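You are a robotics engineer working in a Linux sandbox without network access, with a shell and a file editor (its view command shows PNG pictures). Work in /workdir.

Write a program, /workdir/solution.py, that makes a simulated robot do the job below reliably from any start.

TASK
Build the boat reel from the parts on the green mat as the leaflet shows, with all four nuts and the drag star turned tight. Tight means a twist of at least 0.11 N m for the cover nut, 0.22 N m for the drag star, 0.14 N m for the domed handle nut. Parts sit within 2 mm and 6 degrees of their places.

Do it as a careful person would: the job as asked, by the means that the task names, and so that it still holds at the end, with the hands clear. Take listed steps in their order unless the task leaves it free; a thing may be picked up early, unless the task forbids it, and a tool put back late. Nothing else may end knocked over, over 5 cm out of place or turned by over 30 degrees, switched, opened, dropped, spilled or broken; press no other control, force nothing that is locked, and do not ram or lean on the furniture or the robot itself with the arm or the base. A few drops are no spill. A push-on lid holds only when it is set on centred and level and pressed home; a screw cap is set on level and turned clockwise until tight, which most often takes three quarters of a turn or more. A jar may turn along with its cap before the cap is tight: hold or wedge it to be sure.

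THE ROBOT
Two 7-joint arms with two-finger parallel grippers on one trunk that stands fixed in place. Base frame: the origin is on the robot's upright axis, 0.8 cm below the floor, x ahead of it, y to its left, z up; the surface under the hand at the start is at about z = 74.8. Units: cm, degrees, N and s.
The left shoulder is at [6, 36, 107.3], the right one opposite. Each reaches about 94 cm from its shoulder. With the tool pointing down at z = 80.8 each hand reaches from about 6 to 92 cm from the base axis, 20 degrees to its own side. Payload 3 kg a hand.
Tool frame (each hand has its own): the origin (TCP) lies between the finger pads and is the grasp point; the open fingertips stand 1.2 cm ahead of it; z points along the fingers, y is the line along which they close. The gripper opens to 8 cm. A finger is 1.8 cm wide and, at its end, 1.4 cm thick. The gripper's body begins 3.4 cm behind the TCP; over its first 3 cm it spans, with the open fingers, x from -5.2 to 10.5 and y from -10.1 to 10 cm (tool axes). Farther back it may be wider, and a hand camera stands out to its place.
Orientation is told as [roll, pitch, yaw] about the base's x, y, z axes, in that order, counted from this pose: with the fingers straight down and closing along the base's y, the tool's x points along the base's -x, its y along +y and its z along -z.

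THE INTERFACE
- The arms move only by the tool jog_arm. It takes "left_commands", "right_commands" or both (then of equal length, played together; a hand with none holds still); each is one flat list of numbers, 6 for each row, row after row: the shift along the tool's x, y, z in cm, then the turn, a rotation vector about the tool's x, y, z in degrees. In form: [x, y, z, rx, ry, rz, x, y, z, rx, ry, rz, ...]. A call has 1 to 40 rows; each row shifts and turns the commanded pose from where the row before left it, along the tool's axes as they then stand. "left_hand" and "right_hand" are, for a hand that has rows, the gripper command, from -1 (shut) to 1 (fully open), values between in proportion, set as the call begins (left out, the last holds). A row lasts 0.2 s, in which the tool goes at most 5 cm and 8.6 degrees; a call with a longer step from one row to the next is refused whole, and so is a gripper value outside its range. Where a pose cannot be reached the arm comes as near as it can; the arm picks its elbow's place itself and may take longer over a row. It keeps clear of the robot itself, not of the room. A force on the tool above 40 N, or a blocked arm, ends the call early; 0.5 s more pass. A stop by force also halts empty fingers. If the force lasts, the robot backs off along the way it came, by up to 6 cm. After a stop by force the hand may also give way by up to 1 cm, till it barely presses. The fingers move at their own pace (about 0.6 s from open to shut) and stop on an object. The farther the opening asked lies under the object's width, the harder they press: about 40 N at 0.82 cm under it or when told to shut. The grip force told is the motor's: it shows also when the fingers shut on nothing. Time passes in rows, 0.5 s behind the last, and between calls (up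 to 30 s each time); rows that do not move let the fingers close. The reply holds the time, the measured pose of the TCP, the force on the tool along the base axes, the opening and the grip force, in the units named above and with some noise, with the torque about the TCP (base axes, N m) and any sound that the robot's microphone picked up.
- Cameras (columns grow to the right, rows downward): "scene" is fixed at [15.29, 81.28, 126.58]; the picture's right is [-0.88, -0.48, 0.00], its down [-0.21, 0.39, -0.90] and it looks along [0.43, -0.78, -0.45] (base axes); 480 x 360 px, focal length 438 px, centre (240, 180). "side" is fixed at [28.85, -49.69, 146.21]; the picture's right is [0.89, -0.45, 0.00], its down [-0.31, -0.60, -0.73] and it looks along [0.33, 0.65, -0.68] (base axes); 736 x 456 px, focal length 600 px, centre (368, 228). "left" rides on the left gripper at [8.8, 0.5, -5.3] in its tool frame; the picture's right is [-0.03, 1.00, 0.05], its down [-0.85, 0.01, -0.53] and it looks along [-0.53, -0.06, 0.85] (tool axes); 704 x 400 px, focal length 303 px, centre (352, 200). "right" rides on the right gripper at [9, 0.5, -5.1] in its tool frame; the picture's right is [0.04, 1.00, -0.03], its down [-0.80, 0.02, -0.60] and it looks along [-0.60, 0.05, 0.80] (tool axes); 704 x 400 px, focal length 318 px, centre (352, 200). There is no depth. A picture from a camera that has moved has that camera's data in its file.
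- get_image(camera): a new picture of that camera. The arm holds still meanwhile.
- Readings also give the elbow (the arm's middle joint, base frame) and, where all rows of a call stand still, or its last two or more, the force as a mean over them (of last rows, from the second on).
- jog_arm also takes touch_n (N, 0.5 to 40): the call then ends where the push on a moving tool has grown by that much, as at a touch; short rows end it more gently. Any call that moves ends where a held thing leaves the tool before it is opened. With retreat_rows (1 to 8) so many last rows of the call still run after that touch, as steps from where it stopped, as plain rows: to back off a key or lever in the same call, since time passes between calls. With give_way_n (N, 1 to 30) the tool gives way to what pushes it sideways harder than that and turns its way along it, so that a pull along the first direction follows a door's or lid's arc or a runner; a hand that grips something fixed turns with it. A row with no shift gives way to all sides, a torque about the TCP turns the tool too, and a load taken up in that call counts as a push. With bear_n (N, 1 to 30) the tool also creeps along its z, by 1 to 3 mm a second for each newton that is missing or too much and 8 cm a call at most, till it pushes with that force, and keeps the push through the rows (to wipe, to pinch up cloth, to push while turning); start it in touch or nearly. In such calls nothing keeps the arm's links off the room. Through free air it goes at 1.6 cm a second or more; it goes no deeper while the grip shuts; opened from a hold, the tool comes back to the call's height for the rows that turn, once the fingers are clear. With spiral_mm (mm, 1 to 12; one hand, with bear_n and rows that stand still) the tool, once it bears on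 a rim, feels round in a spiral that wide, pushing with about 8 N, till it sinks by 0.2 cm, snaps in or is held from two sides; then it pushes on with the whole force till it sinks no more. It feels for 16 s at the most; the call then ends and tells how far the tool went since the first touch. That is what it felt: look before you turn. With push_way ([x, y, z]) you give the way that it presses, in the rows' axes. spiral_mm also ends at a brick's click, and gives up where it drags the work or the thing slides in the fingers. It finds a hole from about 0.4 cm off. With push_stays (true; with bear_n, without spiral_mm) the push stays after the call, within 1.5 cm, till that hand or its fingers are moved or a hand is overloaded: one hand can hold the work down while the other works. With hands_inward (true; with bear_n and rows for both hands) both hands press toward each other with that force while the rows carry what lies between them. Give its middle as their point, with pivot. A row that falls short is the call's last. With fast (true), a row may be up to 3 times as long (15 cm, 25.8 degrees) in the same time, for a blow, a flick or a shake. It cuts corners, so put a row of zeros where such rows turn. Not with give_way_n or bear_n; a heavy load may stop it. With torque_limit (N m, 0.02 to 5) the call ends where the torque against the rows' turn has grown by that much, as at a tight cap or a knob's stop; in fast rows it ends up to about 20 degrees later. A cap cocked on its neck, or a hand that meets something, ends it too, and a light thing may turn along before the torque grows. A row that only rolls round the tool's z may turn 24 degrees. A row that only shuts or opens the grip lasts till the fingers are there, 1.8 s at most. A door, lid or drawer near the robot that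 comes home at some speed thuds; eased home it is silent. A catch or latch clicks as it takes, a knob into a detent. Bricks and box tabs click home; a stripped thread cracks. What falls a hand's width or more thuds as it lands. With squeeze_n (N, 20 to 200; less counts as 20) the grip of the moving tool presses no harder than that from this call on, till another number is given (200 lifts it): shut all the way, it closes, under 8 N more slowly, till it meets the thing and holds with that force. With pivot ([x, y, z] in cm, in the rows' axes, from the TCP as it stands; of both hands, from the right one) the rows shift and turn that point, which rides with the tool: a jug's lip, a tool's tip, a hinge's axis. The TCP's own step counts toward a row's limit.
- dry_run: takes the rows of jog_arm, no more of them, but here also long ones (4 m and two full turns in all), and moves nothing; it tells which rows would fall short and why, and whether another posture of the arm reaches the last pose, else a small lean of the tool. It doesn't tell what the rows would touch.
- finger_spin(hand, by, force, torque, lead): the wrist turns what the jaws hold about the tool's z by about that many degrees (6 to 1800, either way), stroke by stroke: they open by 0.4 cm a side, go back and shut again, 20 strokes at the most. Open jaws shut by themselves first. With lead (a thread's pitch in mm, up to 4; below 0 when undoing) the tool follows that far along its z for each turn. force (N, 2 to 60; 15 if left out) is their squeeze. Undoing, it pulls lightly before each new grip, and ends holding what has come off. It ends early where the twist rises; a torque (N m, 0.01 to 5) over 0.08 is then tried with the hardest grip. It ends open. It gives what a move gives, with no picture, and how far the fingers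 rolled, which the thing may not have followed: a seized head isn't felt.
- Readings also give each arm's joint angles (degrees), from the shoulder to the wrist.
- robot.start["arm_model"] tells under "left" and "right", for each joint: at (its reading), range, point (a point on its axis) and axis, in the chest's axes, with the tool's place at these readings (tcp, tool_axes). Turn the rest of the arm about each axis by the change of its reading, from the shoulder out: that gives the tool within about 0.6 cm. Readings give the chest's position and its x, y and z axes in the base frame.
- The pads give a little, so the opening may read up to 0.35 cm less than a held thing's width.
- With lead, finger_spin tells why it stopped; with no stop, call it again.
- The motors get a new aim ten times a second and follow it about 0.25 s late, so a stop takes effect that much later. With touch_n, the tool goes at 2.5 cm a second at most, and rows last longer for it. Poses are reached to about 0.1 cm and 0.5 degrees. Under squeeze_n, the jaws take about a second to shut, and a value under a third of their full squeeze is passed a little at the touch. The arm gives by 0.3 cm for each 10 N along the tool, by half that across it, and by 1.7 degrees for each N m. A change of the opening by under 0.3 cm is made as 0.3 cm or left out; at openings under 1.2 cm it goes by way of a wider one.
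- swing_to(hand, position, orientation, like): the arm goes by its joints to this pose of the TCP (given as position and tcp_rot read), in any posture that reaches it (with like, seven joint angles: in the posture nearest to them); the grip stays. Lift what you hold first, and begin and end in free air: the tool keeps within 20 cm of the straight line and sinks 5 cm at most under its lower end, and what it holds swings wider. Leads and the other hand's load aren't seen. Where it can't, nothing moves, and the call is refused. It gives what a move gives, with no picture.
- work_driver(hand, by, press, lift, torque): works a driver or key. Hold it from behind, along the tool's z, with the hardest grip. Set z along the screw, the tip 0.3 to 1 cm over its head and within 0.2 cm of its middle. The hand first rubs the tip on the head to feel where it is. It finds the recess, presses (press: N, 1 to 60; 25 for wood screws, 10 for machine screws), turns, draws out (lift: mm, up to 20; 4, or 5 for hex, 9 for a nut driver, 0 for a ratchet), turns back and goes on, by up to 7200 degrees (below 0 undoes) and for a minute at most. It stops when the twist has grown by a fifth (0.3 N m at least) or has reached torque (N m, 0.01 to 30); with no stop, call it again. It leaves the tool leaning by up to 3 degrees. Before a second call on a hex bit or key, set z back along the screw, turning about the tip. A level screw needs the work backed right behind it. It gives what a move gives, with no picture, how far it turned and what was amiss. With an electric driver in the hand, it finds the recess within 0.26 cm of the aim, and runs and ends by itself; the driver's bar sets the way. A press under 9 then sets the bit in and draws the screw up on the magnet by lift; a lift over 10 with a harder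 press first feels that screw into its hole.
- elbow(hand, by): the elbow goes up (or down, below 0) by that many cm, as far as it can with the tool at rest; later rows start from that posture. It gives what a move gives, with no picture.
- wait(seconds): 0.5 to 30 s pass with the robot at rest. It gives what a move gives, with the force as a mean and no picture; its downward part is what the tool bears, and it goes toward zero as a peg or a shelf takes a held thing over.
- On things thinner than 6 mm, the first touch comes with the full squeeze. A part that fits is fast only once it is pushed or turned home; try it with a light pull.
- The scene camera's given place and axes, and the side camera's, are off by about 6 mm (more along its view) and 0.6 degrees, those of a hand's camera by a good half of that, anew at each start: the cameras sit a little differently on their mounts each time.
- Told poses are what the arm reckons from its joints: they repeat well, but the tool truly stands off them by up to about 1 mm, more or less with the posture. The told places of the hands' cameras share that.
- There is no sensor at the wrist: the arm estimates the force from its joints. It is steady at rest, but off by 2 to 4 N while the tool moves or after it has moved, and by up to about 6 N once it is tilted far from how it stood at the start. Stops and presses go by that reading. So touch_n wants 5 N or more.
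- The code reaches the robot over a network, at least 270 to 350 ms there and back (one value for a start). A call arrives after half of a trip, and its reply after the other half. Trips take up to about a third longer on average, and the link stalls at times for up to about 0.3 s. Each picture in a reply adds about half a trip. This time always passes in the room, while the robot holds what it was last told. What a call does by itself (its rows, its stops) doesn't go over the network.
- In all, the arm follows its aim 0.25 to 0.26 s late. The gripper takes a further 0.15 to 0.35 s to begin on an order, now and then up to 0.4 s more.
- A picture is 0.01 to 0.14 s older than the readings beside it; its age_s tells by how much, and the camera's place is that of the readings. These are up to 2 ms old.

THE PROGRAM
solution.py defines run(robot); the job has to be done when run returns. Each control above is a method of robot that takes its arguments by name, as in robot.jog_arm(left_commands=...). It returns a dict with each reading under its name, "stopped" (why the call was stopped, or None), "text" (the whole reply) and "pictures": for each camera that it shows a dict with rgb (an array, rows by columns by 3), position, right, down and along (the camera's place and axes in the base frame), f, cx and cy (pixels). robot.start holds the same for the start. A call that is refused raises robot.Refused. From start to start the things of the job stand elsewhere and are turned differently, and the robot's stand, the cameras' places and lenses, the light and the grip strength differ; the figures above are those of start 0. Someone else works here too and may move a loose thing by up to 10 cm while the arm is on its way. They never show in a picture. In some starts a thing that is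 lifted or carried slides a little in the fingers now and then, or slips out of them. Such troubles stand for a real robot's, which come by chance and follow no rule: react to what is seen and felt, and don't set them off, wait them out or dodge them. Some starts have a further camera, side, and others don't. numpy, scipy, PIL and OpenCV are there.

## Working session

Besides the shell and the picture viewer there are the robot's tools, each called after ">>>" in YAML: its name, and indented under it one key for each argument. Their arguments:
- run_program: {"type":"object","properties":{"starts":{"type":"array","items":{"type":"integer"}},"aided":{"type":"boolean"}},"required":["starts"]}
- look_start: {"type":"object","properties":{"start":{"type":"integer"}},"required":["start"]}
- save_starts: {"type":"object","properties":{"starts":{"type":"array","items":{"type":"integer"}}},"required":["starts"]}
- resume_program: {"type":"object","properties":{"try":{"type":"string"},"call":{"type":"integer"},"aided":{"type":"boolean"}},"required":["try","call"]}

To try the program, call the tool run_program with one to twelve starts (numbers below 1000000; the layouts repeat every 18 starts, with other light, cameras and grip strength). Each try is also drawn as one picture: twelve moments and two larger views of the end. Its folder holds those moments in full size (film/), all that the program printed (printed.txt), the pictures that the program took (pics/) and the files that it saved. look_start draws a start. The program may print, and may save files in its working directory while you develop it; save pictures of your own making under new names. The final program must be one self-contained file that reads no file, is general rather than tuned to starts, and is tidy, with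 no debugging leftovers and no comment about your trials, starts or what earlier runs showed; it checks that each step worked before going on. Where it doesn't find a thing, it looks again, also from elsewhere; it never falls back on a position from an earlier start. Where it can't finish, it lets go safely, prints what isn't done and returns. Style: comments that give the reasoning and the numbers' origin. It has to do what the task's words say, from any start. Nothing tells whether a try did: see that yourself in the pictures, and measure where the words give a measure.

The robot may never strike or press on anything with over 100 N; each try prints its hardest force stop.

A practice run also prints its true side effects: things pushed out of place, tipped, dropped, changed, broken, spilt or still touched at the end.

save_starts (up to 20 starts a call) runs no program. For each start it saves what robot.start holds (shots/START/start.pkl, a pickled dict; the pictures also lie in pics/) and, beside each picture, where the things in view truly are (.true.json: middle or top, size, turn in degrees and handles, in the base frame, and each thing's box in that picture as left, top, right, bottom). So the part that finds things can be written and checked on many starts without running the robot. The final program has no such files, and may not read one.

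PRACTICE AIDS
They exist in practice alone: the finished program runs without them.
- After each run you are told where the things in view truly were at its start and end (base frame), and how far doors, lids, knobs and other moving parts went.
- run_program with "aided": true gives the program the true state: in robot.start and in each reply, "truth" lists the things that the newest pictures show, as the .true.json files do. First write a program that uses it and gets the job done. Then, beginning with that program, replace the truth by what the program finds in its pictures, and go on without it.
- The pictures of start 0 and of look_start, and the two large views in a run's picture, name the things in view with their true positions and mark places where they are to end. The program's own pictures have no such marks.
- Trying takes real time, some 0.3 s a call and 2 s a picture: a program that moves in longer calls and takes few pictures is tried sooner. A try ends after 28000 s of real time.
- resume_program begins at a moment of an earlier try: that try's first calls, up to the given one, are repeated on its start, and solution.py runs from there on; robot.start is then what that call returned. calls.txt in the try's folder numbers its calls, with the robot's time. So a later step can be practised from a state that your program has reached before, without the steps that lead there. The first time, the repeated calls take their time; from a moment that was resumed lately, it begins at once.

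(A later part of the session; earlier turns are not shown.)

```bash
cd /workdir; wc -l src/*.py dev/*; ls runs | tail -20; cat dev/b.sh dev/d.sh dev/full.py
```

```text
   104 src/00_head.py
   189 src/10_solids.py
   145 src/20_models.py
   176 src/30_vision.py
   126 src/35_search.py
   177 src/37_finding.py
   147 src/40_arm.py
   151 src/50_bench.py
   139 src/60_parts.py
   176 src/70_plan.py
   197 src/80_skills.py
   106 src/85_screwing.py
   114 src/90_run.py
     2 dev/b.sh
    47 dev/ba.py
    46 dev/base.py
     3 dev/d.sh
    29 dev/e1.py
    17 dev/e10.py
    30 dev/e11.py
    26 dev/e12.py
    21 dev/e13.py
    40 dev/e2.py
    53 dev/e3.py
    16 dev/e4.py
    16 dev/e5.py
    12 dev/e6.py
     8 dev/e7.py
    28 dev/e8.py
    15 dev/e9.py
     2 dev/ed.py
     2 dev/frames.pkl
    10 dev/full.py
    22 dev/hand.py
    83 dev/hooks.py
    13 dev/leaf.py
    67 dev/lib.py
    22 dev/lines.py
    36 dev/m1.py
    21 dev/m2.py
    20 dev/m3.py
    19 dev/m4.py
    19 dev/m5.py
    20 dev/m6.py
    13 dev/mont.py
    10 dev/sheet.py
    11 dev/show.py
    78 dev/sk.py
    11 dev/t_cal.py
    23 dev/t_col.py
    26 dev/t_det.py
    23 dev/t_frame.py
    17 dev/t_mem.py
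    32 dev/t_plan.py
     6 dev/t_s.py
    10 dev/t_x.py
     8 dev/tr.py
    12 dev/tri.py
    26 dev/vw.py
  3018 total
022_start43
022_start44
022_start45
022_start46
022_start47
023_start41
024_start43
025_start43
026_start36
026_start37
026_start38
026_start39
026_start40
026_start42
026_start44
026_start45
026_start46
026_start47
026_start49
026_start50
#!/bin/bash
cd /workdir; cat src/*.py dev/hooks.py "${@/#/dev/}" > solution.py; python3 -m py_compile solution.py; date
#!/bin/bash
# d.sh run start from to [width]
sed -n "/$3/,/$4/{p;/$4/q}" /workdir/runs/$(printf %03d $1)_start$2/dbg.txt | sed 's/  */ /g;s/stopped in row/row/;s/(\(right\|left\) hand)//;s/T \[[^]]*\]//;s/; the commanded pose is now the measured one//;s/, /,/g' | cut -c1-${5:-170}
_run=run; _debug=debug
def debug(w,*a):
    if w=='bench': BB[:]=a
    elif w=='tight': pass
    else:
        if w=='FAILED': print('FAILED',TAG[0],*a)
        _debug(w,*a)
def run(robot):
    try: _run(Spy(robot))
    finally: dump()
```

```bash
cd /workdir; cat src/00_head.py src/40_arm.py src/50_bench.py
```

```text
"""Builds the boat reel from the parts on the green mat, in the leaflet's order.

Every part is found by fitting an edge model of it to the hand cameras' pictures. It is
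measured again in the fingers, brought over its place, lowered by feel, and looked at once
it is let go. Units: cm, degrees, N.
"""
import contextlib
import copy
import itertools
import math

import cv2
import numpy as np
from scipy import ndimage, optimize
from scipy.spatial.transform import Rotation

UP = np.array([0.0, 0.0, 1.0])


class Failed(Exception):
    """A step did not work."""


class Lost(Failed):
    """A part is no longer where it was."""


class Hopeless(Failed):
    """Trying again would not help."""


# ---------------------------------------------------------------- geometry

def norm(v):
    return np.sqrt(np.einsum('...i,...i', v, v))


def unit(v):
    return np.asarray(v, float) / np.maximum(norm(v), 1e-12)[..., None]


def turn(rotvec):
    return Rotation.from_rotvec(rotvec, degrees=True).as_matrix()


def rotvec_of(R):
    return Rotation.from_matrix(R).as_rotvec(degrees=True)


def about_z(angle):
    return turn([0, 0, angle])


def heading(angle):
    return np.array([math.cos(math.radians(angle)), math.sin(math.radians(angle)), 0.0])


def azimuth(v):
    return math.degrees(math.atan2(v[1], v[0]))


def wrap(angle, period=360.0):
    return (angle + period / 2) % period - period / 2


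def swing(a, b):
    """The shortest rotation that takes direction a to direction b."""
    axis = np.cross(a, b)
    angle = math.degrees(math.atan2(norm(axis), np.dot(a, b)))
    return turn(unit(axis if norm(axis) > 1e-9 else np.cross(a, [0.6, 0.8, 0.0])) * angle)


class Pose:
    """A place p and axes R (as columns)."""

    def __init__(self, p=(0, 0, 0), R=np.eye(3)):
        self.p, self.R = np.array(p, float), np.array(R, float)

    def __call__(self, points):
        return np.asarray(points, float) @ self.R.T + self.p

    def __mul__(self, other):
        return Pose(self(other.p), self.R @ other.R)

    def inverse(self):
        return Pose(-self.R.T @ self.p, self.R.T)

    def moved(self, shift):
        return Pose(self.p + shift, self.R)

    @property
    def yaw(self):
        return azimuth(self.R[:, 0])

    @property
    def tilt(self):
        return math.degrees(math.acos(np.clip(self.R[2, 2], -1, 1)))


def about(point, rotvec):
    """A turn about an axis through the point."""
    return Pose(point, turn(rotvec)) * Pose(point).inverse()


# ---------------------------------------------------------------- one arm

DOWN = np.diag([-1.0, 1.0, -1.0])  # tool axes at roll = pitch = yaw = 0
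STILL = [0.0] * 6
# Lengths from robot.start["arm_model"]: shoulder to elbow, elbow to wrist, and from the wrist
# to the TCP along and across the tool; the forearm's roll axis is 12.1 degrees off its length.
UPPER_ARM, FOREARM, WRIST_ALONG, WRIST_ACROSS, FOREARM_SKEW = 32.66, 39.28, 20.7, 8.8, 12.1


def tool_axes(yaw, tilt=0.0):
    """Fingers down, turned by yaw, then tilted about the closing line toward the camera's side."""
    return about_z(yaw) @ DOWN @ turn([0, tilt, 0])


class Arm:
    """Moves one arm to poses in the base frame and keeps its latest readings."""

    def __init__(self, robot, name):
        self.robot, self.name, self.side = robot, name, 1 if name == 'left' else -1
        self.shoulder = np.add(robot.start['chest position'], robot.start['arm_model'][name]['point'][0])
        self.roll_range = robot.start['arm_model'][name]['range'][6]
        self.read(robot.start)
        self.aim = self.pose  # the commanded pose, from which jog_arm counts
        picture = robot.start['pictures'].get(name) or self.picture()
        self.camera = Camera(self.pose.inverse() * told_pose(picture))
        self.load = None  # the held part's body, in the tool frame
        self.frame = None  # the reel's frame as this arm's camera places it

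    def read(self, reply):
        def own(key):
            return np.array(reply[f'{self.name}_{key}'], float)

        R = Rotation.from_euler('xyz', own('tcp_rot'), degrees=True).as_matrix() @ DOWN
        self.pose, self.force, self.torque = Pose(own('position'), R), own('force'), own('ft_torque')
        self.opening, self.grip_force = float(own('gripper_width')), float(own('grip_force'))
        self.joints, self.elbow = own('joint angles'), own('elbow')
        return reply

    def picture(self):
        return self.robot.get_image(camera=self.name)['pictures'][self.name]

    def look(self):
        return View(self.picture(), self.camera, self.opening)

    def posture(self, tool):
        """With the elbow up: the wrist's place, its bend (joint 6) and its roll (joint 7)."""
        z, forearm = tool.R[:, 2], unit((tool.p - self.shoulder) * (1, 1, 0))
        for _ in range(5):
            out = unit(forearm - z * (forearm @ z))
            wrist = tool.p - WRIST_ALONG * z - WRIST_ACROSS * out
            reach, line = norm(wrist - self.shoulder), unit(wrist - self.shoulder)
            cosine = (reach ** 2 + FOREARM ** 2 - UPPER_ARM ** 2) / (2 * reach * FOREARM)
            dip = math.acos(np.clip(cosine, -1, 1)) + math.radians(FOREARM_SKEW)
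            forearm = unit(forearm + 3 * (line * math.cos(dip) - unit(UP - line * line[2]) * math.sin(dip)))
        bend = math.degrees(math.acos(np.clip(forearm @ z, -1, 1))) * np.sign(np.cross(z, out) @ np.cross(line, UP))
        roll = -self.side * math.degrees(math.atan2(out @ tool.R[:, 1], -out @ tool.R[:, 0]))
        middle = np.mean(self.roll_range)
        return wrist, bend, middle + wrap(roll - middle)

    def spare(self, tool):
        """How far the pose keeps off the arm's limits: 0 just within them, 1 at ease."""
        wrist, bend, roll = self.posture(tool)
        return min(UPPER_ARM + FOREARM - 0.5 - norm(wrist - self.shoulder), (norm((wrist - self.shoulder)[:2]) - 21) / 2,
                   (bend - 6) / 4, 166 - bend, (roll - self.roll_range[0] - 6) / 6, (self.roll_range[1] - 6 - roll) / 6)

    def strain(self, tool):
        """A cost that grows toward the arm's limits."""
        spare = self.spare(tool)
        return 1.5 / spare if spare > 0.3 else np.inf

    def between(self, a, b, step=4.0, twist=7.5):
        """Poses from a (not included) to b, rolling the way round that joint 7 allows."""
        lean = rotvec_of(swing(a.R[:, 2], b.R[:, 2]))
        expected = (self.side * (self.posture(a)[2] - self.posture(b)[2])
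                    + azimuth(a.p - self.shoulder) - azimuth(b.p - self.shoulder))
        roll = expected + wrap(rotvec_of((turn(lean) @ a.R).T @ b.R)[2] - expected)
        n = max(1, math.ceil(max(norm(b.p - a.p) / step, math.hypot(norm(lean), roll) / twist)))
        return [Pose(a.p + (b.p - a.p) * t, turn(lean * t) @ a.R @ about_z(roll * t))
                for t in np.arange(1, n + 1) / n]

    def jog(self, rows, opening=None, **options):
        if opening is not None:
            options[self.name + '_hand'] = float(np.clip(opening / 4 - 1, -1, 1))
        options[self.name + '_commands'] = [float(x) for row in rows for x in row]
        return self.read(self.robot.jog_arm(**options))

    def follow(self, poses, rest=0, **options):
        """Runs through the poses, then rests for some rows. False if it stopped or fell short."""
        poses = list(poses) + [poses[-1]] * rest
        for first in range(0, len(poses), 40):
            rows = []
            for pose in poses[first:first + 40]:
                # jog_arm keeps two decimals; what a row loses by that is made up in the next.
                step = self.aim.inverse() * pose
                rows.append(np.round([*step.p, *rotvec_of(step.R)], 2))
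                self.aim = self.aim * Pose(rows[-1][:3], turn(rows[-1][3:]))
            reply = self.jog(rows, **options)
            miss = self.aim.inverse() * self.pose
            if reply['stopped'] or 'out of reach' in reply['text'] or norm(miss.p) > 1.2:
                self.aim = self.pose
                return False
        return True

    def go(self, goal, step=4.0, **options):
        return self.follow(self.between(self.aim, goal, step), **options)

    def shift(self, way, step=4.0, **options):
        return self.go(self.aim.moved(way), step, **options)

    def corrected(self, goal):
        """The aim for a goal, allowing for how far friction leaves the tool behind its aim."""
        return Pose(self.aim.p + goal.p - self.pose.p, goal.R @ self.pose.R.T @ self.aim.R)

    def steer(self, goal, step=1.0, **options):
        return self.go(self.corrected(goal), step, **options)

    def grip(self, opening):
        """Sets the opening and waits till the fingers stand."""
        self.jog([STILL] * 3, opening=opening)
        for _ in range(5):
            before = self.opening
            if abs(before - opening) < 0.1 or (opening == 0 and self.grip_force > 20):
                break
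            self.jog([STILL] * 2)
            if abs(self.opening - before) < 0.03:
                break

    def spiral(self, force, width):
        """Lets the arm feel round for the hole under the held part, and push it in with that force."""
        self.jog([STILL] * 5, bear_n=force, spiral_mm=10 * width, push_way=[float(x) for x in -UP @ self.aim.R])
        self.aim = self.pose

    def check_load(self):
        if self.load and self.opening < 0.3:
            self.load = None
            raise Lost('it slipped out of the fingers')

    def lift_elbow(self):
        """The elbow drifts sideways as the arm works; poses repeat best with it on top."""
        across = unit(np.cross(UP, self.posture(self.pose)[0] - self.shoulder))
        if abs((self.elbow - self.shoulder) @ across) > 7:
            try:
                self.read(self.robot.elbow(hand=self.name, by=15))
            except self.robot.Refused:
                pass


# ---------------------------------------------------------------- the bench

class Bench:
    """What is known to stand on the table, and moves that keep clear of it."""

    def __init__(self, robot):
        self.robot = robot
        self.arms = [Arm(robot, 'left'), Arm(robot, 'right')]
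        self.active = None
        self.frame = None
        self.ground = None
        self.first_views = []  # the pictures that the cameras were calibrated from
        self.leaflets = []
        self.parts = kit()
        self.move = None  # the Move under way

    @property
    def level(self):
        return self.frame.pose.p[2]

    def bodies(self, but=()):
        return [self.frame, *self.leaflets, *(p.body for p in self.parts if p.body and p not in but)]

    def gap(self, points, but=()):
        """The least distance from the points to anything known on the table."""
        return min(body.gap(points) for body in self.bodies(but))

    def is_free(self, arm, tool, margin):
        """Whether the hand can pass this pose at speed."""
        points = tool(np.vstack([HOUSING[::3], finger_points(arm.opening)[::4], *([arm.load.skin] if arm.load else [])]))
        if self.ground:
            # The parts' board is 2.5 cm high, and a loose part may have been moved anywhere on the mat.
            # Off the mat stand the neighbours' things and leaflets.
            beyond = self.ground.beyond(points)
            loose = max([2.5] + [p.kind.height * p.body.scale for p in self.parts if p.body and not p.done])
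            floor = np.where(beyond > 1, np.minimum(11 + beyond, 24), loose)
        else:
            # Nothing on the mat is taller than the frame; the leaflet leans away from 16 cm behind that.
            floor = np.clip((self.frame.local(points)[:, 0] - 16) / math.tan(math.radians(31)), 11.5, 27)
        return (points[:, 2] - floor).min() > self.level + margin and self.gap(points) > margin

    def route(self, arm, goal):
        """The lowest free way to the goal: straight, or up, across and down."""
        start = arm.aim
        stops = [[start, goal]]
        for z in np.arange(min(start.p[2], goal.p[2]) + 2, self.level + 36, 2.0):
            stops.append([start] + [end.moved(UP * (z - end.p[2])) for end in (start, goal) if z > end.p[2]] + [goal])
        # Where the way would stretch or fold the arm too far, pass a pose in mid reach.
        way = unit(unit((start.p - arm.shoulder) * (1, 1, 0)) + unit((goal.p - arm.shoulder) * (1, 1, 0)))
        roll = (arm.posture(start)[2] + arm.posture(goal)[2]) / 2
        middle = Pose([*(arm.shoulder + 55 * way)[:2], self.level + 28], tool_axes(azimuth(way) + arm.side * roll))
        stops += [[start, start.moved(UP * rise), middle, goal.moved(UP * rise), goal] for rise in (0, 5, 10, 15, 20)]
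        for corners in stops:
            legs = [arm.between(a, b) for a, b in zip(corners, corners[1:])]
            if not all(arm.spare(pose) > 0 for leg in legs for pose in leg):
                continue
            # Straight up from the start and down to the goal was checked when these were chosen.
            across = [pose for a, b in zip(corners, corners[1:]) if norm((a.p - b.p)[:2]) + norm(a.R - b.R).sum() > 0.01
                      for pose in [a] + arm.between(a, b, 2.0)]
            if all(self.is_free(arm, pose, 1.6) for pose in across):
                return [pose for leg in legs for pose in leg + leg[-1:]]
        return None

    def travel(self, arm, goal):
        for _ in range(3):
            poses = self.route(arm, goal)
            if poses is None:
                break
            arrived = arm.follow(poses, rest=1)
            arm.check_load()
            arm.lift_elbow()
            if arrived:
                return
        raise Failed(f'the {arm.name} hand found no way')

    def park(self, arm):
        way = arm.side * 35
        self.travel(arm, Pose([*(arm.shoulder + 42 * heading(way))[:2], self.level + 34], tool_axes(way)))

    def use(self, arm):
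        """Parks the other arm out to its own side, and calibrates this one's camera at first use."""
        if arm is not self.active:
            self.park(self.arms[arm is self.arms[0]])
            self.active = arm
        if arm.frame is None:
            self.calibrate(arm)
        for part in self.parts:
            if part.done:
                part.body = part.body.at(arm.frame.pose * self.frame.pose.inverse() * part.body.pose)
        self.frame = arm.frame

    def locate_frame(self):
        """Looks from where the hands start, and if need be from high above the table's middle."""
        level = 74.0  # the surface's told height is 74.8, give or take a centimetre or two
        found = [find_frame(arm.look(), level) for arm in self.arms]
        for x, arm in itertools.product((58, 46, 68), self.arms):
            if max(score for score, _ in found) > 0.5:
                break
            arm.go(Pose((x, 18 * arm.side, level + 36), tool_axes(0, 20)), rest=1)
            found.append(find_frame(arm.look(), level))
        score, frame = max(found, key=lambda f: f[0])
        if score < 0.5:
            raise Failed('the frame was not found')
        self.frame = frame

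    def overhead(self, arm, eyes):
        """Tool poses, all turned alike, that put the camera at these places looking down, or as
        much nearer to the shoulder as the reach demands."""
        way, now = azimuth(eyes[0] - arm.shoulder), arm.posture(arm.aim)[2]
        rolls = sorted((-180, -135, -90, -45, 0, 45, 90), key=lambda roll: abs(roll - now) + roll % 180)
        for back, tilt, roll in itertools.product(range(0, 24, 2), (32, 22, 10), rolls):
            axes = tool_axes(way + arm.side * roll, tilt)
            poses = [Pose(eye - back * heading(way) - axes @ arm.camera.mount.p, axes) for eye in eyes]
            if all(arm.spare(pose) > 1 and self.is_free(arm, pose, 2.0) for pose in poses):
                return poses
        return []

    def calibrate(self, arm):
        """Takes pictures of the frame from five places, each with another opening of the fingers."""
        ahead = unit((self.frame.pose.p - arm.shoulder) * (1, 1, 0))
        axes = np.array([ahead, np.cross(UP, ahead), UP])
        eyes = self.frame.pose.p + np.array([(0, 0, 36), (-2, 10, 27), (4, 0, 26), (-2, -10, 27), (-5, 0, 24)]) @ axes
        views = []
        for pose, opening in zip(self.overhead(arm, eyes), (0.5, 2.0, 4.0, 6.0, 8.0)):
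            self.travel(arm, pose)
            arm.grip(opening)
            views.append(arm.look())
        if not views:
            raise Failed(f'the {arm.name} camera cannot be brought over the frame')
        self.frame = arm.frame = calibrated(arm.camera, views, self.frame)
        balance(arm.camera, views, arm.frame)
        self.first_views += views

    def look_down(self, eyes):
        """Pictures from above these places, each taken by the arm whose shoulder is nearer."""
        views = []
        for arm in sorted(self.arms, key=lambda arm: arm is not self.active):
            for eye in eyes:
                if arm is min(self.arms, key=lambda arm: norm(eye - arm.shoulder)):
                    self.use(arm)
                    for pose in self.overhead(arm, [eye]):
                        self.travel(arm, pose)
                        views.append(arm.look())
        return views

    def survey(self):
        """Pictures of the whole mat, from a ring of places round the frame."""
        ring = [(10, 0), (10, 22), (-3, 22), (-16, 22), (-16, 0), (-16, -22), (-3, -22), (10, -22)]
        return self.look_down([self.frame.pose([x, y, 26]) for x, y in ring])
```

```bash
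cd /workdir; cat src/60_parts.py src/70_plan.py
```

```text
# ---------------------------------------------------------------- the parts and their places

SEAT_YAWS = {BRIDGE: [0], COVER: [0], HANDLE: [-90, 90]}  # the handle's slot fits the flats of the shaft
SEATED = 0.3  # heights are known to about 0.15 cm, and what could stop a part short is at least 0.4 cm higher


class Part:
    """One part of the kit. seat: its place in the frame's axes. entry: the height in those axes at
    which its foot first meets what guides it."""

    def __init__(self, kind, at, z, entry, thread=None):
        self.kind, self.seat, self.entry, self.thread = kind, np.array([*at, z]), entry, thread
        self.body = None  # where it is; None while that is not known, or while it is held
        self.last_seen = None
        self.fell = False
        self.blocked = []  # tool poses that met something unknown on the way down to it
        self.done = False

    def release(self, tips):
        """The height to which the hand lowers it. Over the drive shaft the palm would meet the shaft's tip
        with the fingertips at 10.4, so a ring is let go well down the shaft and slides the rest."""
        if self.thread:
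            return self.thread.start
        return max(self.seat[2], 10.95 - tips) if tuple(self.seat[:2]) == SHAFT else self.seat[2]

    def pose_on(self, frame, yaw, z):
        return Pose(frame.point([*self.seat[:2], z]), frame.pose.R @ about_z(yaw))

    def seated(self, frame, yaw):
        return Body(self.kind.shape, self.pose_on(frame, yaw, self.seat[2]), frame.scale)


class Thread:
    """start: height at which it takes. pitch in cm. torque: the twist that counts as tight, in N m."""

    def __init__(self, start, pitch, torque):
        self.start, self.pitch, self.torque = start, pitch, torque


def kit():
    """The parts in the leaflet's order. Each seat's height is the sum of what lies under it."""
    middle, post_tips, shaft_tip = (0, 0), 11.5, 15.0
    return [Part(BEARING, middle, 2.35, 2.72), Part(SPOOL, middle, 2.55, 3.35), Part(BRIDGE, middle, 7.6, post_tips),
            Part(RATCHET, SHAFT, 8.0, shaft_tip), Part(PINION, middle, 8.0, 9.65), Part(GEAR, SHAFT, 8.4, shaft_tip),
            Part(DISC, SHAFT, 9.4, shaft_tip), Part(PLATE, SHAFT, 9.6, shaft_tip), Part(COVER, middle, 8.0, shaft_tip),
            *(Part(NUT, post, 10.6, post_tips, Thread(11.1, 0.08, 0.11)) for post in POSTS),
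            Part(SLEEVE, SHAFT, 10.5, shaft_tip), Part(STAR, SHAFT, 12.2, shaft_tip, Thread(12.65, 0.1, 0.22)),
            Part(HANDLE, SHAFT, 13.4, shaft_tip), Part(CAP, SHAFT, 14.0, shaft_tip, Thread(14.5, 0.08, 0.14))]


def find_parts(bench, views):
    """Looks in the views for each part whose place is not known."""
    frame, ground = bench.frame, bench.ground
    plans = [Plan(view, bench.level + 1.2, view.pose.p, 22, 0.09) for view in views]

    def missing():
        return {part.kind: part for part in bench.parts[::-1] if part.body is None}

    def standing(kind):
        # The two flat rings come on pegs 2 cm high; a small part may lie on something 1 cm thick.
        feet = [0, 1, 2] if kind in (RATCHET, DISC) else [0, 1] if kind.radius < 3 else [0.1]
        if missing()[kind].fell:  # it may lie on the side plate, or on the topmost wide part of the reel
            feet.append(max([2.3] + [p.seat[2] + p.kind.mark[2] for p in bench.parts if p.done and p.kind.radii[0] > 3]))
        return level_finds(kind, feet, plans, frame, bench.bodies())

    def is_new(point):
        return ground.beyond(point) < 9 and all(body.gap(point[None]) > 0.05 and norm((body.middle - point)[:2]) > 0.7
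                                                for body in bench.bodies())

    def take(finds, least):
        # The neighbours' kits have parts that look much the same, so those on the mat come first.
        finds.sort(key=lambda f: 0.02 * max(0, ground.beyond(f[2].middle)) - f[1])
        for kind, score, body in finds:
            if kind in missing() and score > least and is_new(body.middle):
                debug('found', kind, score, body)  #DBG
                missing()[kind].body = body if body.pose.tilt > 10 else body.at(Pose(body.pose.p, about_z(body.pose.yaw)))

    take([(kind, *find) for kind in missing() for find in standing(kind)], 0.6)
    for kind in missing():  # what is left may be half hidden by another part, or not lie level
        level = sorted(standing(kind), key=lambda f: -f[0])
        spots = [np.array([*body.middle[:2], bench.level]) for _, body in level if is_new(body.middle)][:3]
        spots += list(ground.spots(kind.radius, bench.bodies())[:4])
        leaning = [leaning_find(kind, spot, views, frame, bench.bodies()) for spot in spots]
        take([(kind, score, body) for score, body in level + leaning if body], 0.5)


def take_stock(bench):
    """Maps the table and finds all loose parts afresh."""
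    views = bench.survey()
    if bench.ground is None:
        bench.ground = Ground(bench.frame, views + bench.first_views)
        bench.leaflets = find_leaflets(views + bench.first_views, bench.ground)
        views += bench.first_views[1::7]  # two of them show what stands close to the frame
        bench.first_views = []
    else:
        bench.ground.update(views)
    for part in bench.parts:
        if not part.done:
            part.body = None
    find_parts(bench, views)


def over_place(bench, part, frame, views):
    """Fits the part on its seat or above it. Returns its likeness, its height over the seat and its body."""
    kind, others = part.kind, bench.bodies([part])
    seated = [part.seated(frame, yaw) for yaw in SEAT_YAWS.get(kind, range(0, kind.period or 1, 3))]
    body = scan(seated, views, np.outer(np.arange(-0.2, part.entry - part.seat[2], 0.05), UP), others)[1]
    body = refine(body, views, others, lean=3, spin=kind.spin)
    found = likeness(kind, body, views, others), frame.local(body.pose.p)[2] - part.seat[2], body
    debug('placed', part, views, found)  #DBG
    return found


def look_at_place(bench, part):
    """The best of over_place in pictures from three sides of the reel."""
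    found, riders = [(0.0, 0.0, None)], [p.body for p in bench.parts if p.done]
    frame, eye = bench.frame, bench.frame.point([0, 0, 27])
    for view in bench.look_down([eye + 8 * heading(way) for way in (90, 180, 270)]):
        found.append(over_place(bench, part, refine(frame, [view], spin=1, riders=riders), [view]))
    return max(found, key=lambda f: f[0])


def search_for(bench, part):
    """Looks for a part round the place where it was last seen, on the reel, then over the whole mat."""
    if part.last_seen is not None:
        middle = np.array([*part.last_seen[:2], bench.level + 25])
        views = bench.look_down([middle + 7 * heading(way) for way in (60, 180, 300)])
        bench.ground.update(views)
        find_parts(bench, views)
    if part.body is None and part.fell:
        score, rise, body = look_at_place(bench, part)
        if score > 0.45:
            part.body, part.done = body, rise < SEATED and not part.thread
    if part.body is None:
        take_stock(bench)
    if part.body is None:
        raise Failed('it was not found')


# ---------------------------------------------------------------- choosing the grip

ENTER, LEAVE = 1.3, 0.8  # how much wider than the part the fingers are as they come and as they go
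ANY_YAW = np.arange(2.5, 360, 5)


class Grip:
    """A hold at a yaw and a tilt of the hand. With `rake` the wide open hand comes down that far
    off along its closing line, so that one finger draws the part in."""

    def __init__(self, hold, scale, yaw, tilt, rake=0.0):
        self.hold, self.tilt, self.rake = hold, tilt, rake
        self.width = hold.width * scale
        self.opening = self.width + ENTER + 2 * abs(rake)
        self.under = TIP * math.cos(math.radians(tilt)) + 0.9 * abs(math.sin(math.radians(tilt)))  # fingertips' lowest edge
        self.pose = Pose(np.array([*hold.at, hold.tips]) * scale + self.under * UP, tool_axes(yaw, tilt))
        self.rest = Pose(max(0, -hold.tips) * UP)  # how the part stands over the mat when it is let go there

    def tool_at(self, body, level):
        """Where the open hand stands to take the body. For a flat ring on the mat the fingertips touch down."""
        tool = body.pose * self.pose * Pose((0, self.rake, 0))
        return tool.moved(max(0, level + self.under - 0.22 * (self.hold.tips < 0) - tool.p[2]) * UP)


class RightingGrip(Grip):
    """A grip across a part that lies on its side. The hand goes from one tilt to another, which
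    sets the part up far enough to settle on its foot."""

    def __init__(self, kind, body, level, tilt, end_tilt):
        hold = kind.holds[-1]
        super().__init__(hold, body.scale, 0, tilt)
        spot = body.point([*hold.at, (hold.tips + kind.height) / 2 - 0.15])
        spot[2] = max(spot[2] + 0.4, level + 0.1 + self.under)
        yaw = azimuth(body.pose.R[:, 2]) + 180 * (end_tilt > tilt)
        self.pose = body.pose.inverse() * Pose(spot, tool_axes(yaw, tilt))
        rest = Pose(R=tool_axes(0, end_tilt) @ self.pose.R.T)
        points = np.vstack([body.at(rest).skin, (rest * self.pose)(finger_points(self.width))])
        self.rest = rest.moved(-points[:, 2].min() * UP)


class Move:
    """How a part is carried: by which arm, from which of its like poses, in which grip, and at which
    yaw against the frame it is set down. stroke: how far the hand can turn clockwise from there."""

    def __init__(self, part, arm, body, grip, yaw, stroke, cost):
        self.part, self.arm, self.body, self.grip = part, arm, body, grip
        self.yaw, self.stroke, self.cost = yaw, stroke, cost

    def tool_for(self, frame, z):
        """Where the hand has to stand for the held part's foot to be at that height over its place."""
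        return self.part.pose_on(frame, self.yaw, z) * self.arm.load.pose.inverse()

    def height(self, frame):
        """The height of the held part's foot, in the frame's axes."""
        return frame.local((self.arm.pose * self.arm.load.pose).p)[2]


def pose_costs(bench, tool, openings, but):
    """For each arm, how unwelcome this pose of the hand is; infinite if it won't do."""
    strain = np.array([max(arm.strain(tool), arm.strain(tool.moved(8 * UP))) for arm in bench.arms])
    if strain.min() == np.inf:
        return strain
    housing, fingers = tool(HOUSING), tool(np.vstack([finger_points(opening) for opening in spaced(*openings, 2.5)]))
    gap = min(bench.gap(np.vstack([housing, fingers]), but), housing[:, 2].min() - bench.level - 0.5)
    if gap < 0.12 or fingers[:, 2].min() < bench.level - 0.25:
        return strain + np.inf
    # What is not bare mat may be a board or a neighbour's thing: better not to come down on it.
    low, tips = housing[housing[:, 2] < bench.level + 12], fingers[fingers[:, 2] < bench.level + 1.5]
    overhang = max(0, bench.ground.beyond(low).max() - 1) if len(low) else 0
    covered = (bench.ground.free(tips) < 0.3).mean() if len(tips) else 0
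    hidden = max(0, 0.8 - bench.gap(tool(SIGHT), but))
    return strain + 2 * max(0, 1.5 - gap) ** 3 + 0.3 * overhang + 4 * math.sqrt(covered) + 3 * hidden


def stroke_options(bench, part, grip):
    """For each arm the (cost, yaw, stroke) of the longest free clockwise turn of a screwed part."""
    tools = [[part.pose_on(bench.frame, yaw, z) * grip.pose for z in (part.seat[2], part.thread.start)] for yaw in ANY_YAW]
    costs = np.array([np.max([pose_costs(bench, tool, (grip.width, grip.width + LEAVE), [part]) for tool in pair], axis=0)
                      for pair in tools])
    options = []
    for arm, own in zip(bench.arms, costs.T):
        clockwise = sorted(range(len(tools)), key=lambda i: -arm.side * arm.posture(tools[i][0])[2])
        runs = [list(run) for free, run in itertools.groupby(clockwise, lambda i: own[i] < np.inf) if free]
        run = max(runs, key=len, default=[0])
        run = run[max(0, len(run) - 53) // 2:][:53]  # 260 degrees are enough
        stroke = 5 * (len(run) - 1)
        cost = 600 / stroke + abs(grip.tilt) / 3 if stroke >= 40 + (part.kind.period or 0) else np.inf
        options.append((cost, ANY_YAW[run[0]], stroke))
    return options


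def endings(bench, part, grip, spot):
    """For each arm the best (cost, yaw, stroke) for setting the part down in this grip."""
    if spot is None and part.thread:
        return stroke_options(bench, part, grip)
    if spot is None:
        yaws = SEAT_YAWS.get(part.kind, ANY_YAW)
        poses = [part.pose_on(bench.frame, yaw, part.release(grip.hold.tips)) for yaw in yaws]
    else:  # the handle is laid pointing at the reel, so that the hand can later stand across it
        yaws = azimuth(bench.frame.local(spot)) + (np.array([0, 180]) if part.kind is HANDLE else ANY_YAW[::4])
        poses = [Pose(spot, bench.frame.pose.R @ about_z(yaw)) * grip.rest for yaw in yaws]
    costs = np.array([pose_costs(bench, pose * grip.pose, (grip.width, grip.width + LEAVE), [part]) for pose in poses])
    return [(own.min(), yaws[own.argmin()], 0) for own in costs.T]


def grips(bench, part, aside):
    """(cost, grip, yaws of the part's like poses) for the ways to take it, the plainest first."""
    kind, scale, found = part.kind, part.body.scale, []
    if part.body.shape is kind.fallen:  # near the table the hand can tilt from about -18 to 46 degrees
        return [(cost, RightingGrip(kind, part.body, bench.level, *tilts[::way]), [0])
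                for cost, tilts in enumerate([(-18, 46), (-16, 42), (-12, 42)]) for way in (1, -1) if aside]
    for hold in kind.holds if aside else kind.holds[:1]:
        if hold.closing or kind.period in (180, 360):
            likes, closing = range(0, 360, kind.period), hold.closing or range(0, 360, 10)
        else:  # a round part has a like pose for each way that the hand may come
            likes, closing = range(0, 360, kind.period or 10), [0]
        rake = (7.9 - ENTER - hold.width * scale) / 2
        rakes = (0, rake, -rake) if aside and kind.radius < 2 and hold.tips > 0 else [0]
        for tilt, yaw, rake in itertools.product((0, 6, -6, 12, -12, 18, -18, 24, 30, 38, 46), closing, rakes):
            # A tilt leaves less of the pads on the part; one below 0 also lowers the camera toward its level.
            cost = max(tilt / 12, -tilt / 6) ** 1.5 + 5 * bool(rake) + 2 * (hold is not kind.holds[0])
            if aside or tilt == 0 or kind is not BEARING:  # the bearing needs a straight push
                found.append((cost, Grip(hold, scale, yaw, tilt, rake), likes))
    return sorted(found, key=lambda f: f[0])


def plan(bench, part, spot=None):
    """The best Move that takes the part to its seat, or to a spot on the mat; None if there is none."""
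    best, move = np.inf, None
    for grip_cost, grip, likes in grips(bench, part, spot is not None):
        ends = None
        for like in likes if grip_cost < best else ():
            body = part.body.at(part.body.pose * Pose(R=about_z(like)))
            tool = grip.tool_at(body, bench.level)
            costs = grip_cost + pose_costs(bench, tool, (grip.width, grip.opening), [part])
            costs += 3 * sum(abs(tool.R[:, 1] @ old.R[:, 1]) ** 4 + max(0, tool.R[:, 0] @ old.R[:, 0]) for old in part.blocked)
            if costs.min() >= best or body.gap(tool(HOUSING)) < 0.3:
                continue
            ends = ends or endings(bench, part, grip, spot)
            for arm, cost, (end_cost, end_yaw, stroke) in zip(bench.arms, costs, ends):
                cost += end_cost + 0.5 * (arm is not bench.active)
                if cost < best:
                    best, move = cost, Move(part, arm, body, grip, end_yaw, stroke, cost)
    return move


def cost_ahead(bench, part, body):
    """What it will cost to fit the part from that pose, once the parts before it are on the reel."""
    future, index = copy.copy(bench), bench.parts.index(part)
    future.parts = [copy.copy(each) for each in bench.parts]
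    for earlier in future.parts[:index]:
        earlier.body = earlier.seated(bench.frame, SEAT_YAWS.get(earlier.kind, ANY_YAW)[0])
    future.parts[index].body = body
    move = plan(future, future.parts[index])
    return move.cost if move else np.inf


def free_spots(bench, part):
    """Places on the bare mat with room for the part and the fingers, which both hands reach; the best first."""
    spots = []
    for spot in bench.ground.points[::8, ::8].reshape(-1, 3)[bench.ground.room[::8, ::8].ravel() > part.kind.radius + 1]:
        room = min(bench.ground.free(spot), *(norm((body.skin - spot)[:, :2]).min() for body in bench.bodies([part])))
        reach = max(norm((spot - arm.shoulder)[:2]) for arm in bench.arms)
        if room > part.kind.radius + 1:
            near_frame = max(0, 15 - norm(spot - bench.frame.pose.p))
            spots.append((0.3 * max(0, reach - 72) + 0.3 * near_frame - min(room - part.kind.radius, 5), len(spots), spot))
    return [spot for *_, spot in sorted(spots)[:3]]


def in_the_way(bench, part):
    """A loose part that lies on this one or leans over it."""
    lifted = np.vstack([part.body.skin + rise * UP for rise in (0.5, 0.7, 0.9, 1.1, 1.5, 2.0)])
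    return next((other for other in bench.parts if other is not part and other.body and not other.done
                 and other.body.gap(lifted) < -0.06 and other.body.middle[2] > part.body.middle[2] + 0.3), None)
```

```bash
cd /workdir; cat src/80_skills.py
```

```text
# ---------------------------------------------------------------- taking and placing

TOUCH = 6  # N; the force reading is off by up to 4 N while the arm moves
# Where to try a part that does not go in at once: so far along the tool's x, which is the camera's
# line of sight and least well known. The bores have 0.03 cm of play. None stands for a spiral.
TRIES = [0, 0.06, -0.06, None, 0.15, -0.15, 0.25, -0.25, 0, None]


def sighted(kind, body, views, others):
    """The loose part, fitted to the pictures taken on the way down to it. It has to show in the latest."""
    if len(views) == 1:
        shifts = grid(1.0, 0.07)
    else:  # the earlier pictures leave open mainly how far along their line of sight it is
        shifts = np.outer(np.arange(-1, 1.01, 0.05) / (len(views) - 1) ** 2, unit(body.middle - views[0].pose.p))
    spins = np.arange(-15, 15, 3) if kind.period and len(views) == 1 else [0]
    body = scan([body.at(body.pose * Pose(R=about_z(spin))) for spin in spins], views, shifts, others)[1]
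    body = refine(body, views, others, rise=0.2 * (len(views) > 1), lean=5 * (body.pose.tilt > 1), spin=kind.spin)
    score = likeness(kind, body, views[-1:], others)
    debug('sighted', kind, score, body)  #DBG
    if score < (0.35 if len(views) == 1 else 0.15):  # from close by, teeth and knurls blur a rim
        raise Lost('it is not where it was seen before')
    return body


def take(bench, move):
    """Comes down on the part in stages, looking before each, grips it and lifts it off."""
    part, arm, grip, body = move.part, move.arm, move.grip, move.body
    debug('move', part, move)  #DBG
    bench.use(arm)
    bench.move, part.last_seen = move, body.pose.p
    kind, others, views = part.kind, bench.bodies([part]), []
    bench.travel(arm, grip.tool_at(body, bench.level).moved(9 * UP))
    arm.grip(grip.opening)
    away = UP if body.shape is kind.fallen else body.pose.R[:, 2]
    for height, step in ((2.5, 1.0), (0, 0.3)):
        views.append(arm.look())
        body = sighted(kind, body, views, others)
        goal = grip.tool_at(body, bench.level).moved(height * away)
        arm.steer(goal, step, touch_n=TOUCH, rest=2)
        if norm(arm.pose.p - goal.p) > 0.35:
            part.blocked.append(goal)
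            raise Failed('the hand met something on the way down to it')
    views.append(arm.look())
    body = sighted(kind, body, views, others)
    arm.grip(0)
    if abs(arm.opening - grip.width + 0.05) > 0.35:
        raise Lost('the fingers did not close on it')
    # The pads have centred the part between them and set it square to them.
    view = arm.look()
    in_hand, middle = view.tool.inverse() * body.pose, grip.pose.p - 0.5 * away @ body.pose.R
    square = swing(in_hand.R[:, 2], unit(in_hand.R[:, 2] * (1, 0, 1))) @ in_hand.R
    body = body.at(view.tool * Pose(in_hand(middle) * (1, 0, 1) - square @ middle, square))
    body = scan([body], [view], np.outer(np.arange(-0.5, 0.51, 0.05), unit(view.tool.R[:, 0] * (1, 1, 0))), others)[1]
    body = refine(body, [view], others, spin=kind.spin)
    arm.load, part.body = body.at(view.tool.inverse() * body.pose), None
    debug('gripped', kind, arm, view, body, grip)  #DBG
    arm.shift(2.5 * away, 0.7)
    arm.check_load()


def look_at_load(bench, move):
    """Takes a picture, and corrects the held part's pose if it has moved in the pads: it may have
    slid down, and also tipped about the closing line. One picture cannot tell more than that."""
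    arm, kind, others = move.arm, move.part.kind, bench.bodies()
    arm.check_load()
    view = arm.look()
    held = arm.load.at(view.tool * arm.load.pose)
    first = held  #DBG
    # Toothed parts may also turn: the star about the finger that lies between two of its arms.
    pivot = (-1.85 * held.scale * (kind is STAR), 0, 0)
    spun = [arm.load.pose * about(pivot, [0, 0, angle]) for angle in (range(-10, 11) if kind in (STAR, RATCHET) else [0])]
    tipped = [about((0, 0, 0.5), [0, angle, 0]) * arm.load.pose for angle in range(-20, 21)]
    for poses in (spun, tipped):
        slid = scan([held.at(view.tool * pose) for pose in poses], [view], np.outer(np.arange(-1, 0.5, 0.02), UP), others)[1]
        if match(slid, [view], others) > max(0.3, match(held, [view], others) + 0.13):
            held = slid
    debug('held', kind, arm, view, first, held, others)  #DBG
    arm.load = held.at(view.tool.inverse() * held.pose)
    return view


def let_go(move):
    move.arm.grip(move.grip.width + LEAVE)
    move.arm.load = None
    move.arm.shift(2.5 * UP, 0.7, rest=1)


def put_down(bench, move):
    """Sets the held part down on a free place of the mat."""
    part, arm = move.part, move.arm
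    options = [(*endings(bench, part, move.grip, spot)[bench.arms.index(arm)], spot) for spot in free_spots(bench, part)]
    cost, yaw, _, spot = min(options, key=lambda option: option[0], default=(np.inf, 0, 0, None))
    if cost == np.inf:
        raise Failed('there is no free place for it')
    pose = Pose(spot, bench.frame.pose.R @ about_z(yaw))
    bench.travel(arm, (pose * move.grip.rest * arm.load.pose.inverse()).moved(9 * UP))
    look_at_load(bench, move)
    for height, step in ((1.0, 1.0), (-0.3, 0.15)):
        arm.steer((pose * move.grip.rest * arm.load.pose.inverse()).moved(height * UP), step, touch_n=TOUCH)
    arm.check_load()
    if arm.load.shape is part.kind.fallen:  # give it room to settle, and look for it afterwards
        arm.grip(move.grip.opening + 1)
        arm.load, part.last_seen = None, spot
        arm.shift(4 * UP, 0.7)
    else:
        part.body, part.blocked = arm.load.at(pose), []
        let_go(move)


def line_up(bench, move):
    """Brings the held part over its place. Returns the frame as measured from there, in the same
    pictures as the part, so that the errors of the arm and the camera cancel."""
    part, arm = move.part, move.arm
    bench.travel(arm, move.tool_for(bench.frame, max(part.entry + 5, 13.5)))
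    views = [look_at_load(bench, move)]
    arm.steer(move.tool_for(bench.frame, part.entry + 1.3), 1.0, touch_n=8, rest=2)
    views.append(look_at_load(bench, move))
    if move.height(bench.frame) > part.entry + 1.7:
        raise Failed('something is in the way above its place')
    hiding = [arm.load.at(view.tool * arm.load.pose) for view in views]
    frame = refine(bench.frame, views, hiding, rise=0.1, spin=1, riders=[p.body for p in bench.parts if p.done])
    debug('frame', frame, bench.frame)  #DBG
    return frame


def feel_down(move, frame, offset, z):
    """Lowers the held part, that far off its measured place, to height z or till it touches."""
    arm = move.arm
    aside = offset * unit(arm.pose.R[:, 0] * (1, 1, 0))
    # The joints' friction holds the hand off its aim by the way it last went, so that way is down.
    above = min(move.height(frame) + 0.3, move.part.entry + 0.5)
    poses = [arm.corrected(move.tool_for(frame, above + rise).moved(aside)) for rise in (0.4, 0.2, 0)]
    arm.follow(arm.between(arm.aim, poses[0]) + poses, rest=1)
    arm.steer(move.tool_for(frame, z).moved(aside), 0.13, touch_n=TOUCH, rest=1)


def insert(bench, move):
    """Feels the held part down to where it is let go, or to where its thread starts. Returns the
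    frame as measured from there."""
    part, arm = move.part, move.arm
    tight = part.kind is BEARING  # it has to be pushed into its cup, and cocks unless it is wiggled
    for _ in range(2):
        frame = line_up(bench, move)
        goal = part.release((arm.load.pose.inverse().p[2] - move.grip.under) / frame.scale)
        in_the_air = not part.thread and goal > part.seat[2] + 0.1
        for offset in [0, None] if tight else TRIES:
            if offset is None:
                arm.spiral(*((20, 0.2) if tight else (10, 0.4)))
            else:
                feel_down(move, frame, offset, goal if in_the_air else goal - 0.45)
            arm.check_load()
            debug('felt', part, arm, frame, offset, goal)  #DBG
            if move.height(frame) < goal + SEATED and (offset is None or not tight):
                return frame
    raise Failed('it does not go into its place')


def press_home(move):
    """Presses on the part with the shut fingertips, harder than a tight seat takes (25 N)."""
    arm, above = move.arm, move.arm.aim
    arm.grip(0)
    arm.shift(-1.5 * UP, 0.5, touch_n=8, rest=1)
    arm.shift(-2.2 * UP, 0.1, touch_n=28)
    debug('pressed', (arm.pose.p - above.p))  #DBG
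    arm.go(above, 0.7)
    arm.grip(move.grip.width + LEAVE)


def check_place(bench, move, frame):
    """Looks whether the part that was let go sits on its seat; in doubt, also from other sides."""
    part, arm = move.part, move.arm
    views = [arm.look()]
    arm.shift(7 * UP, rest=2)
    views.append(arm.look())
    score, rise, body = over_place(bench, part, frame, views)
    if part.kind is PINION:  # steel on steel hardly shows, but it was felt down to its seat
        return
    if score < 0.3 or rise > SEATED:
        score, rise, body = look_at_place(bench, part)
    if score < 0.25:
        part.fell = True
        raise Lost('it is not in its place')
    if rise > SEATED:
        part.body = body
        raise Failed('it stands above its seat')


def place(bench, move):
    """Sets the held part in its place."""
    frame = insert(bench, move)
    move.part.body = move.part.seated(bench.frame, move.yaw)
    let_go(move)
    if move.part.kind is BEARING:
        press_home(move)
    check_place(bench, move, frame)
```

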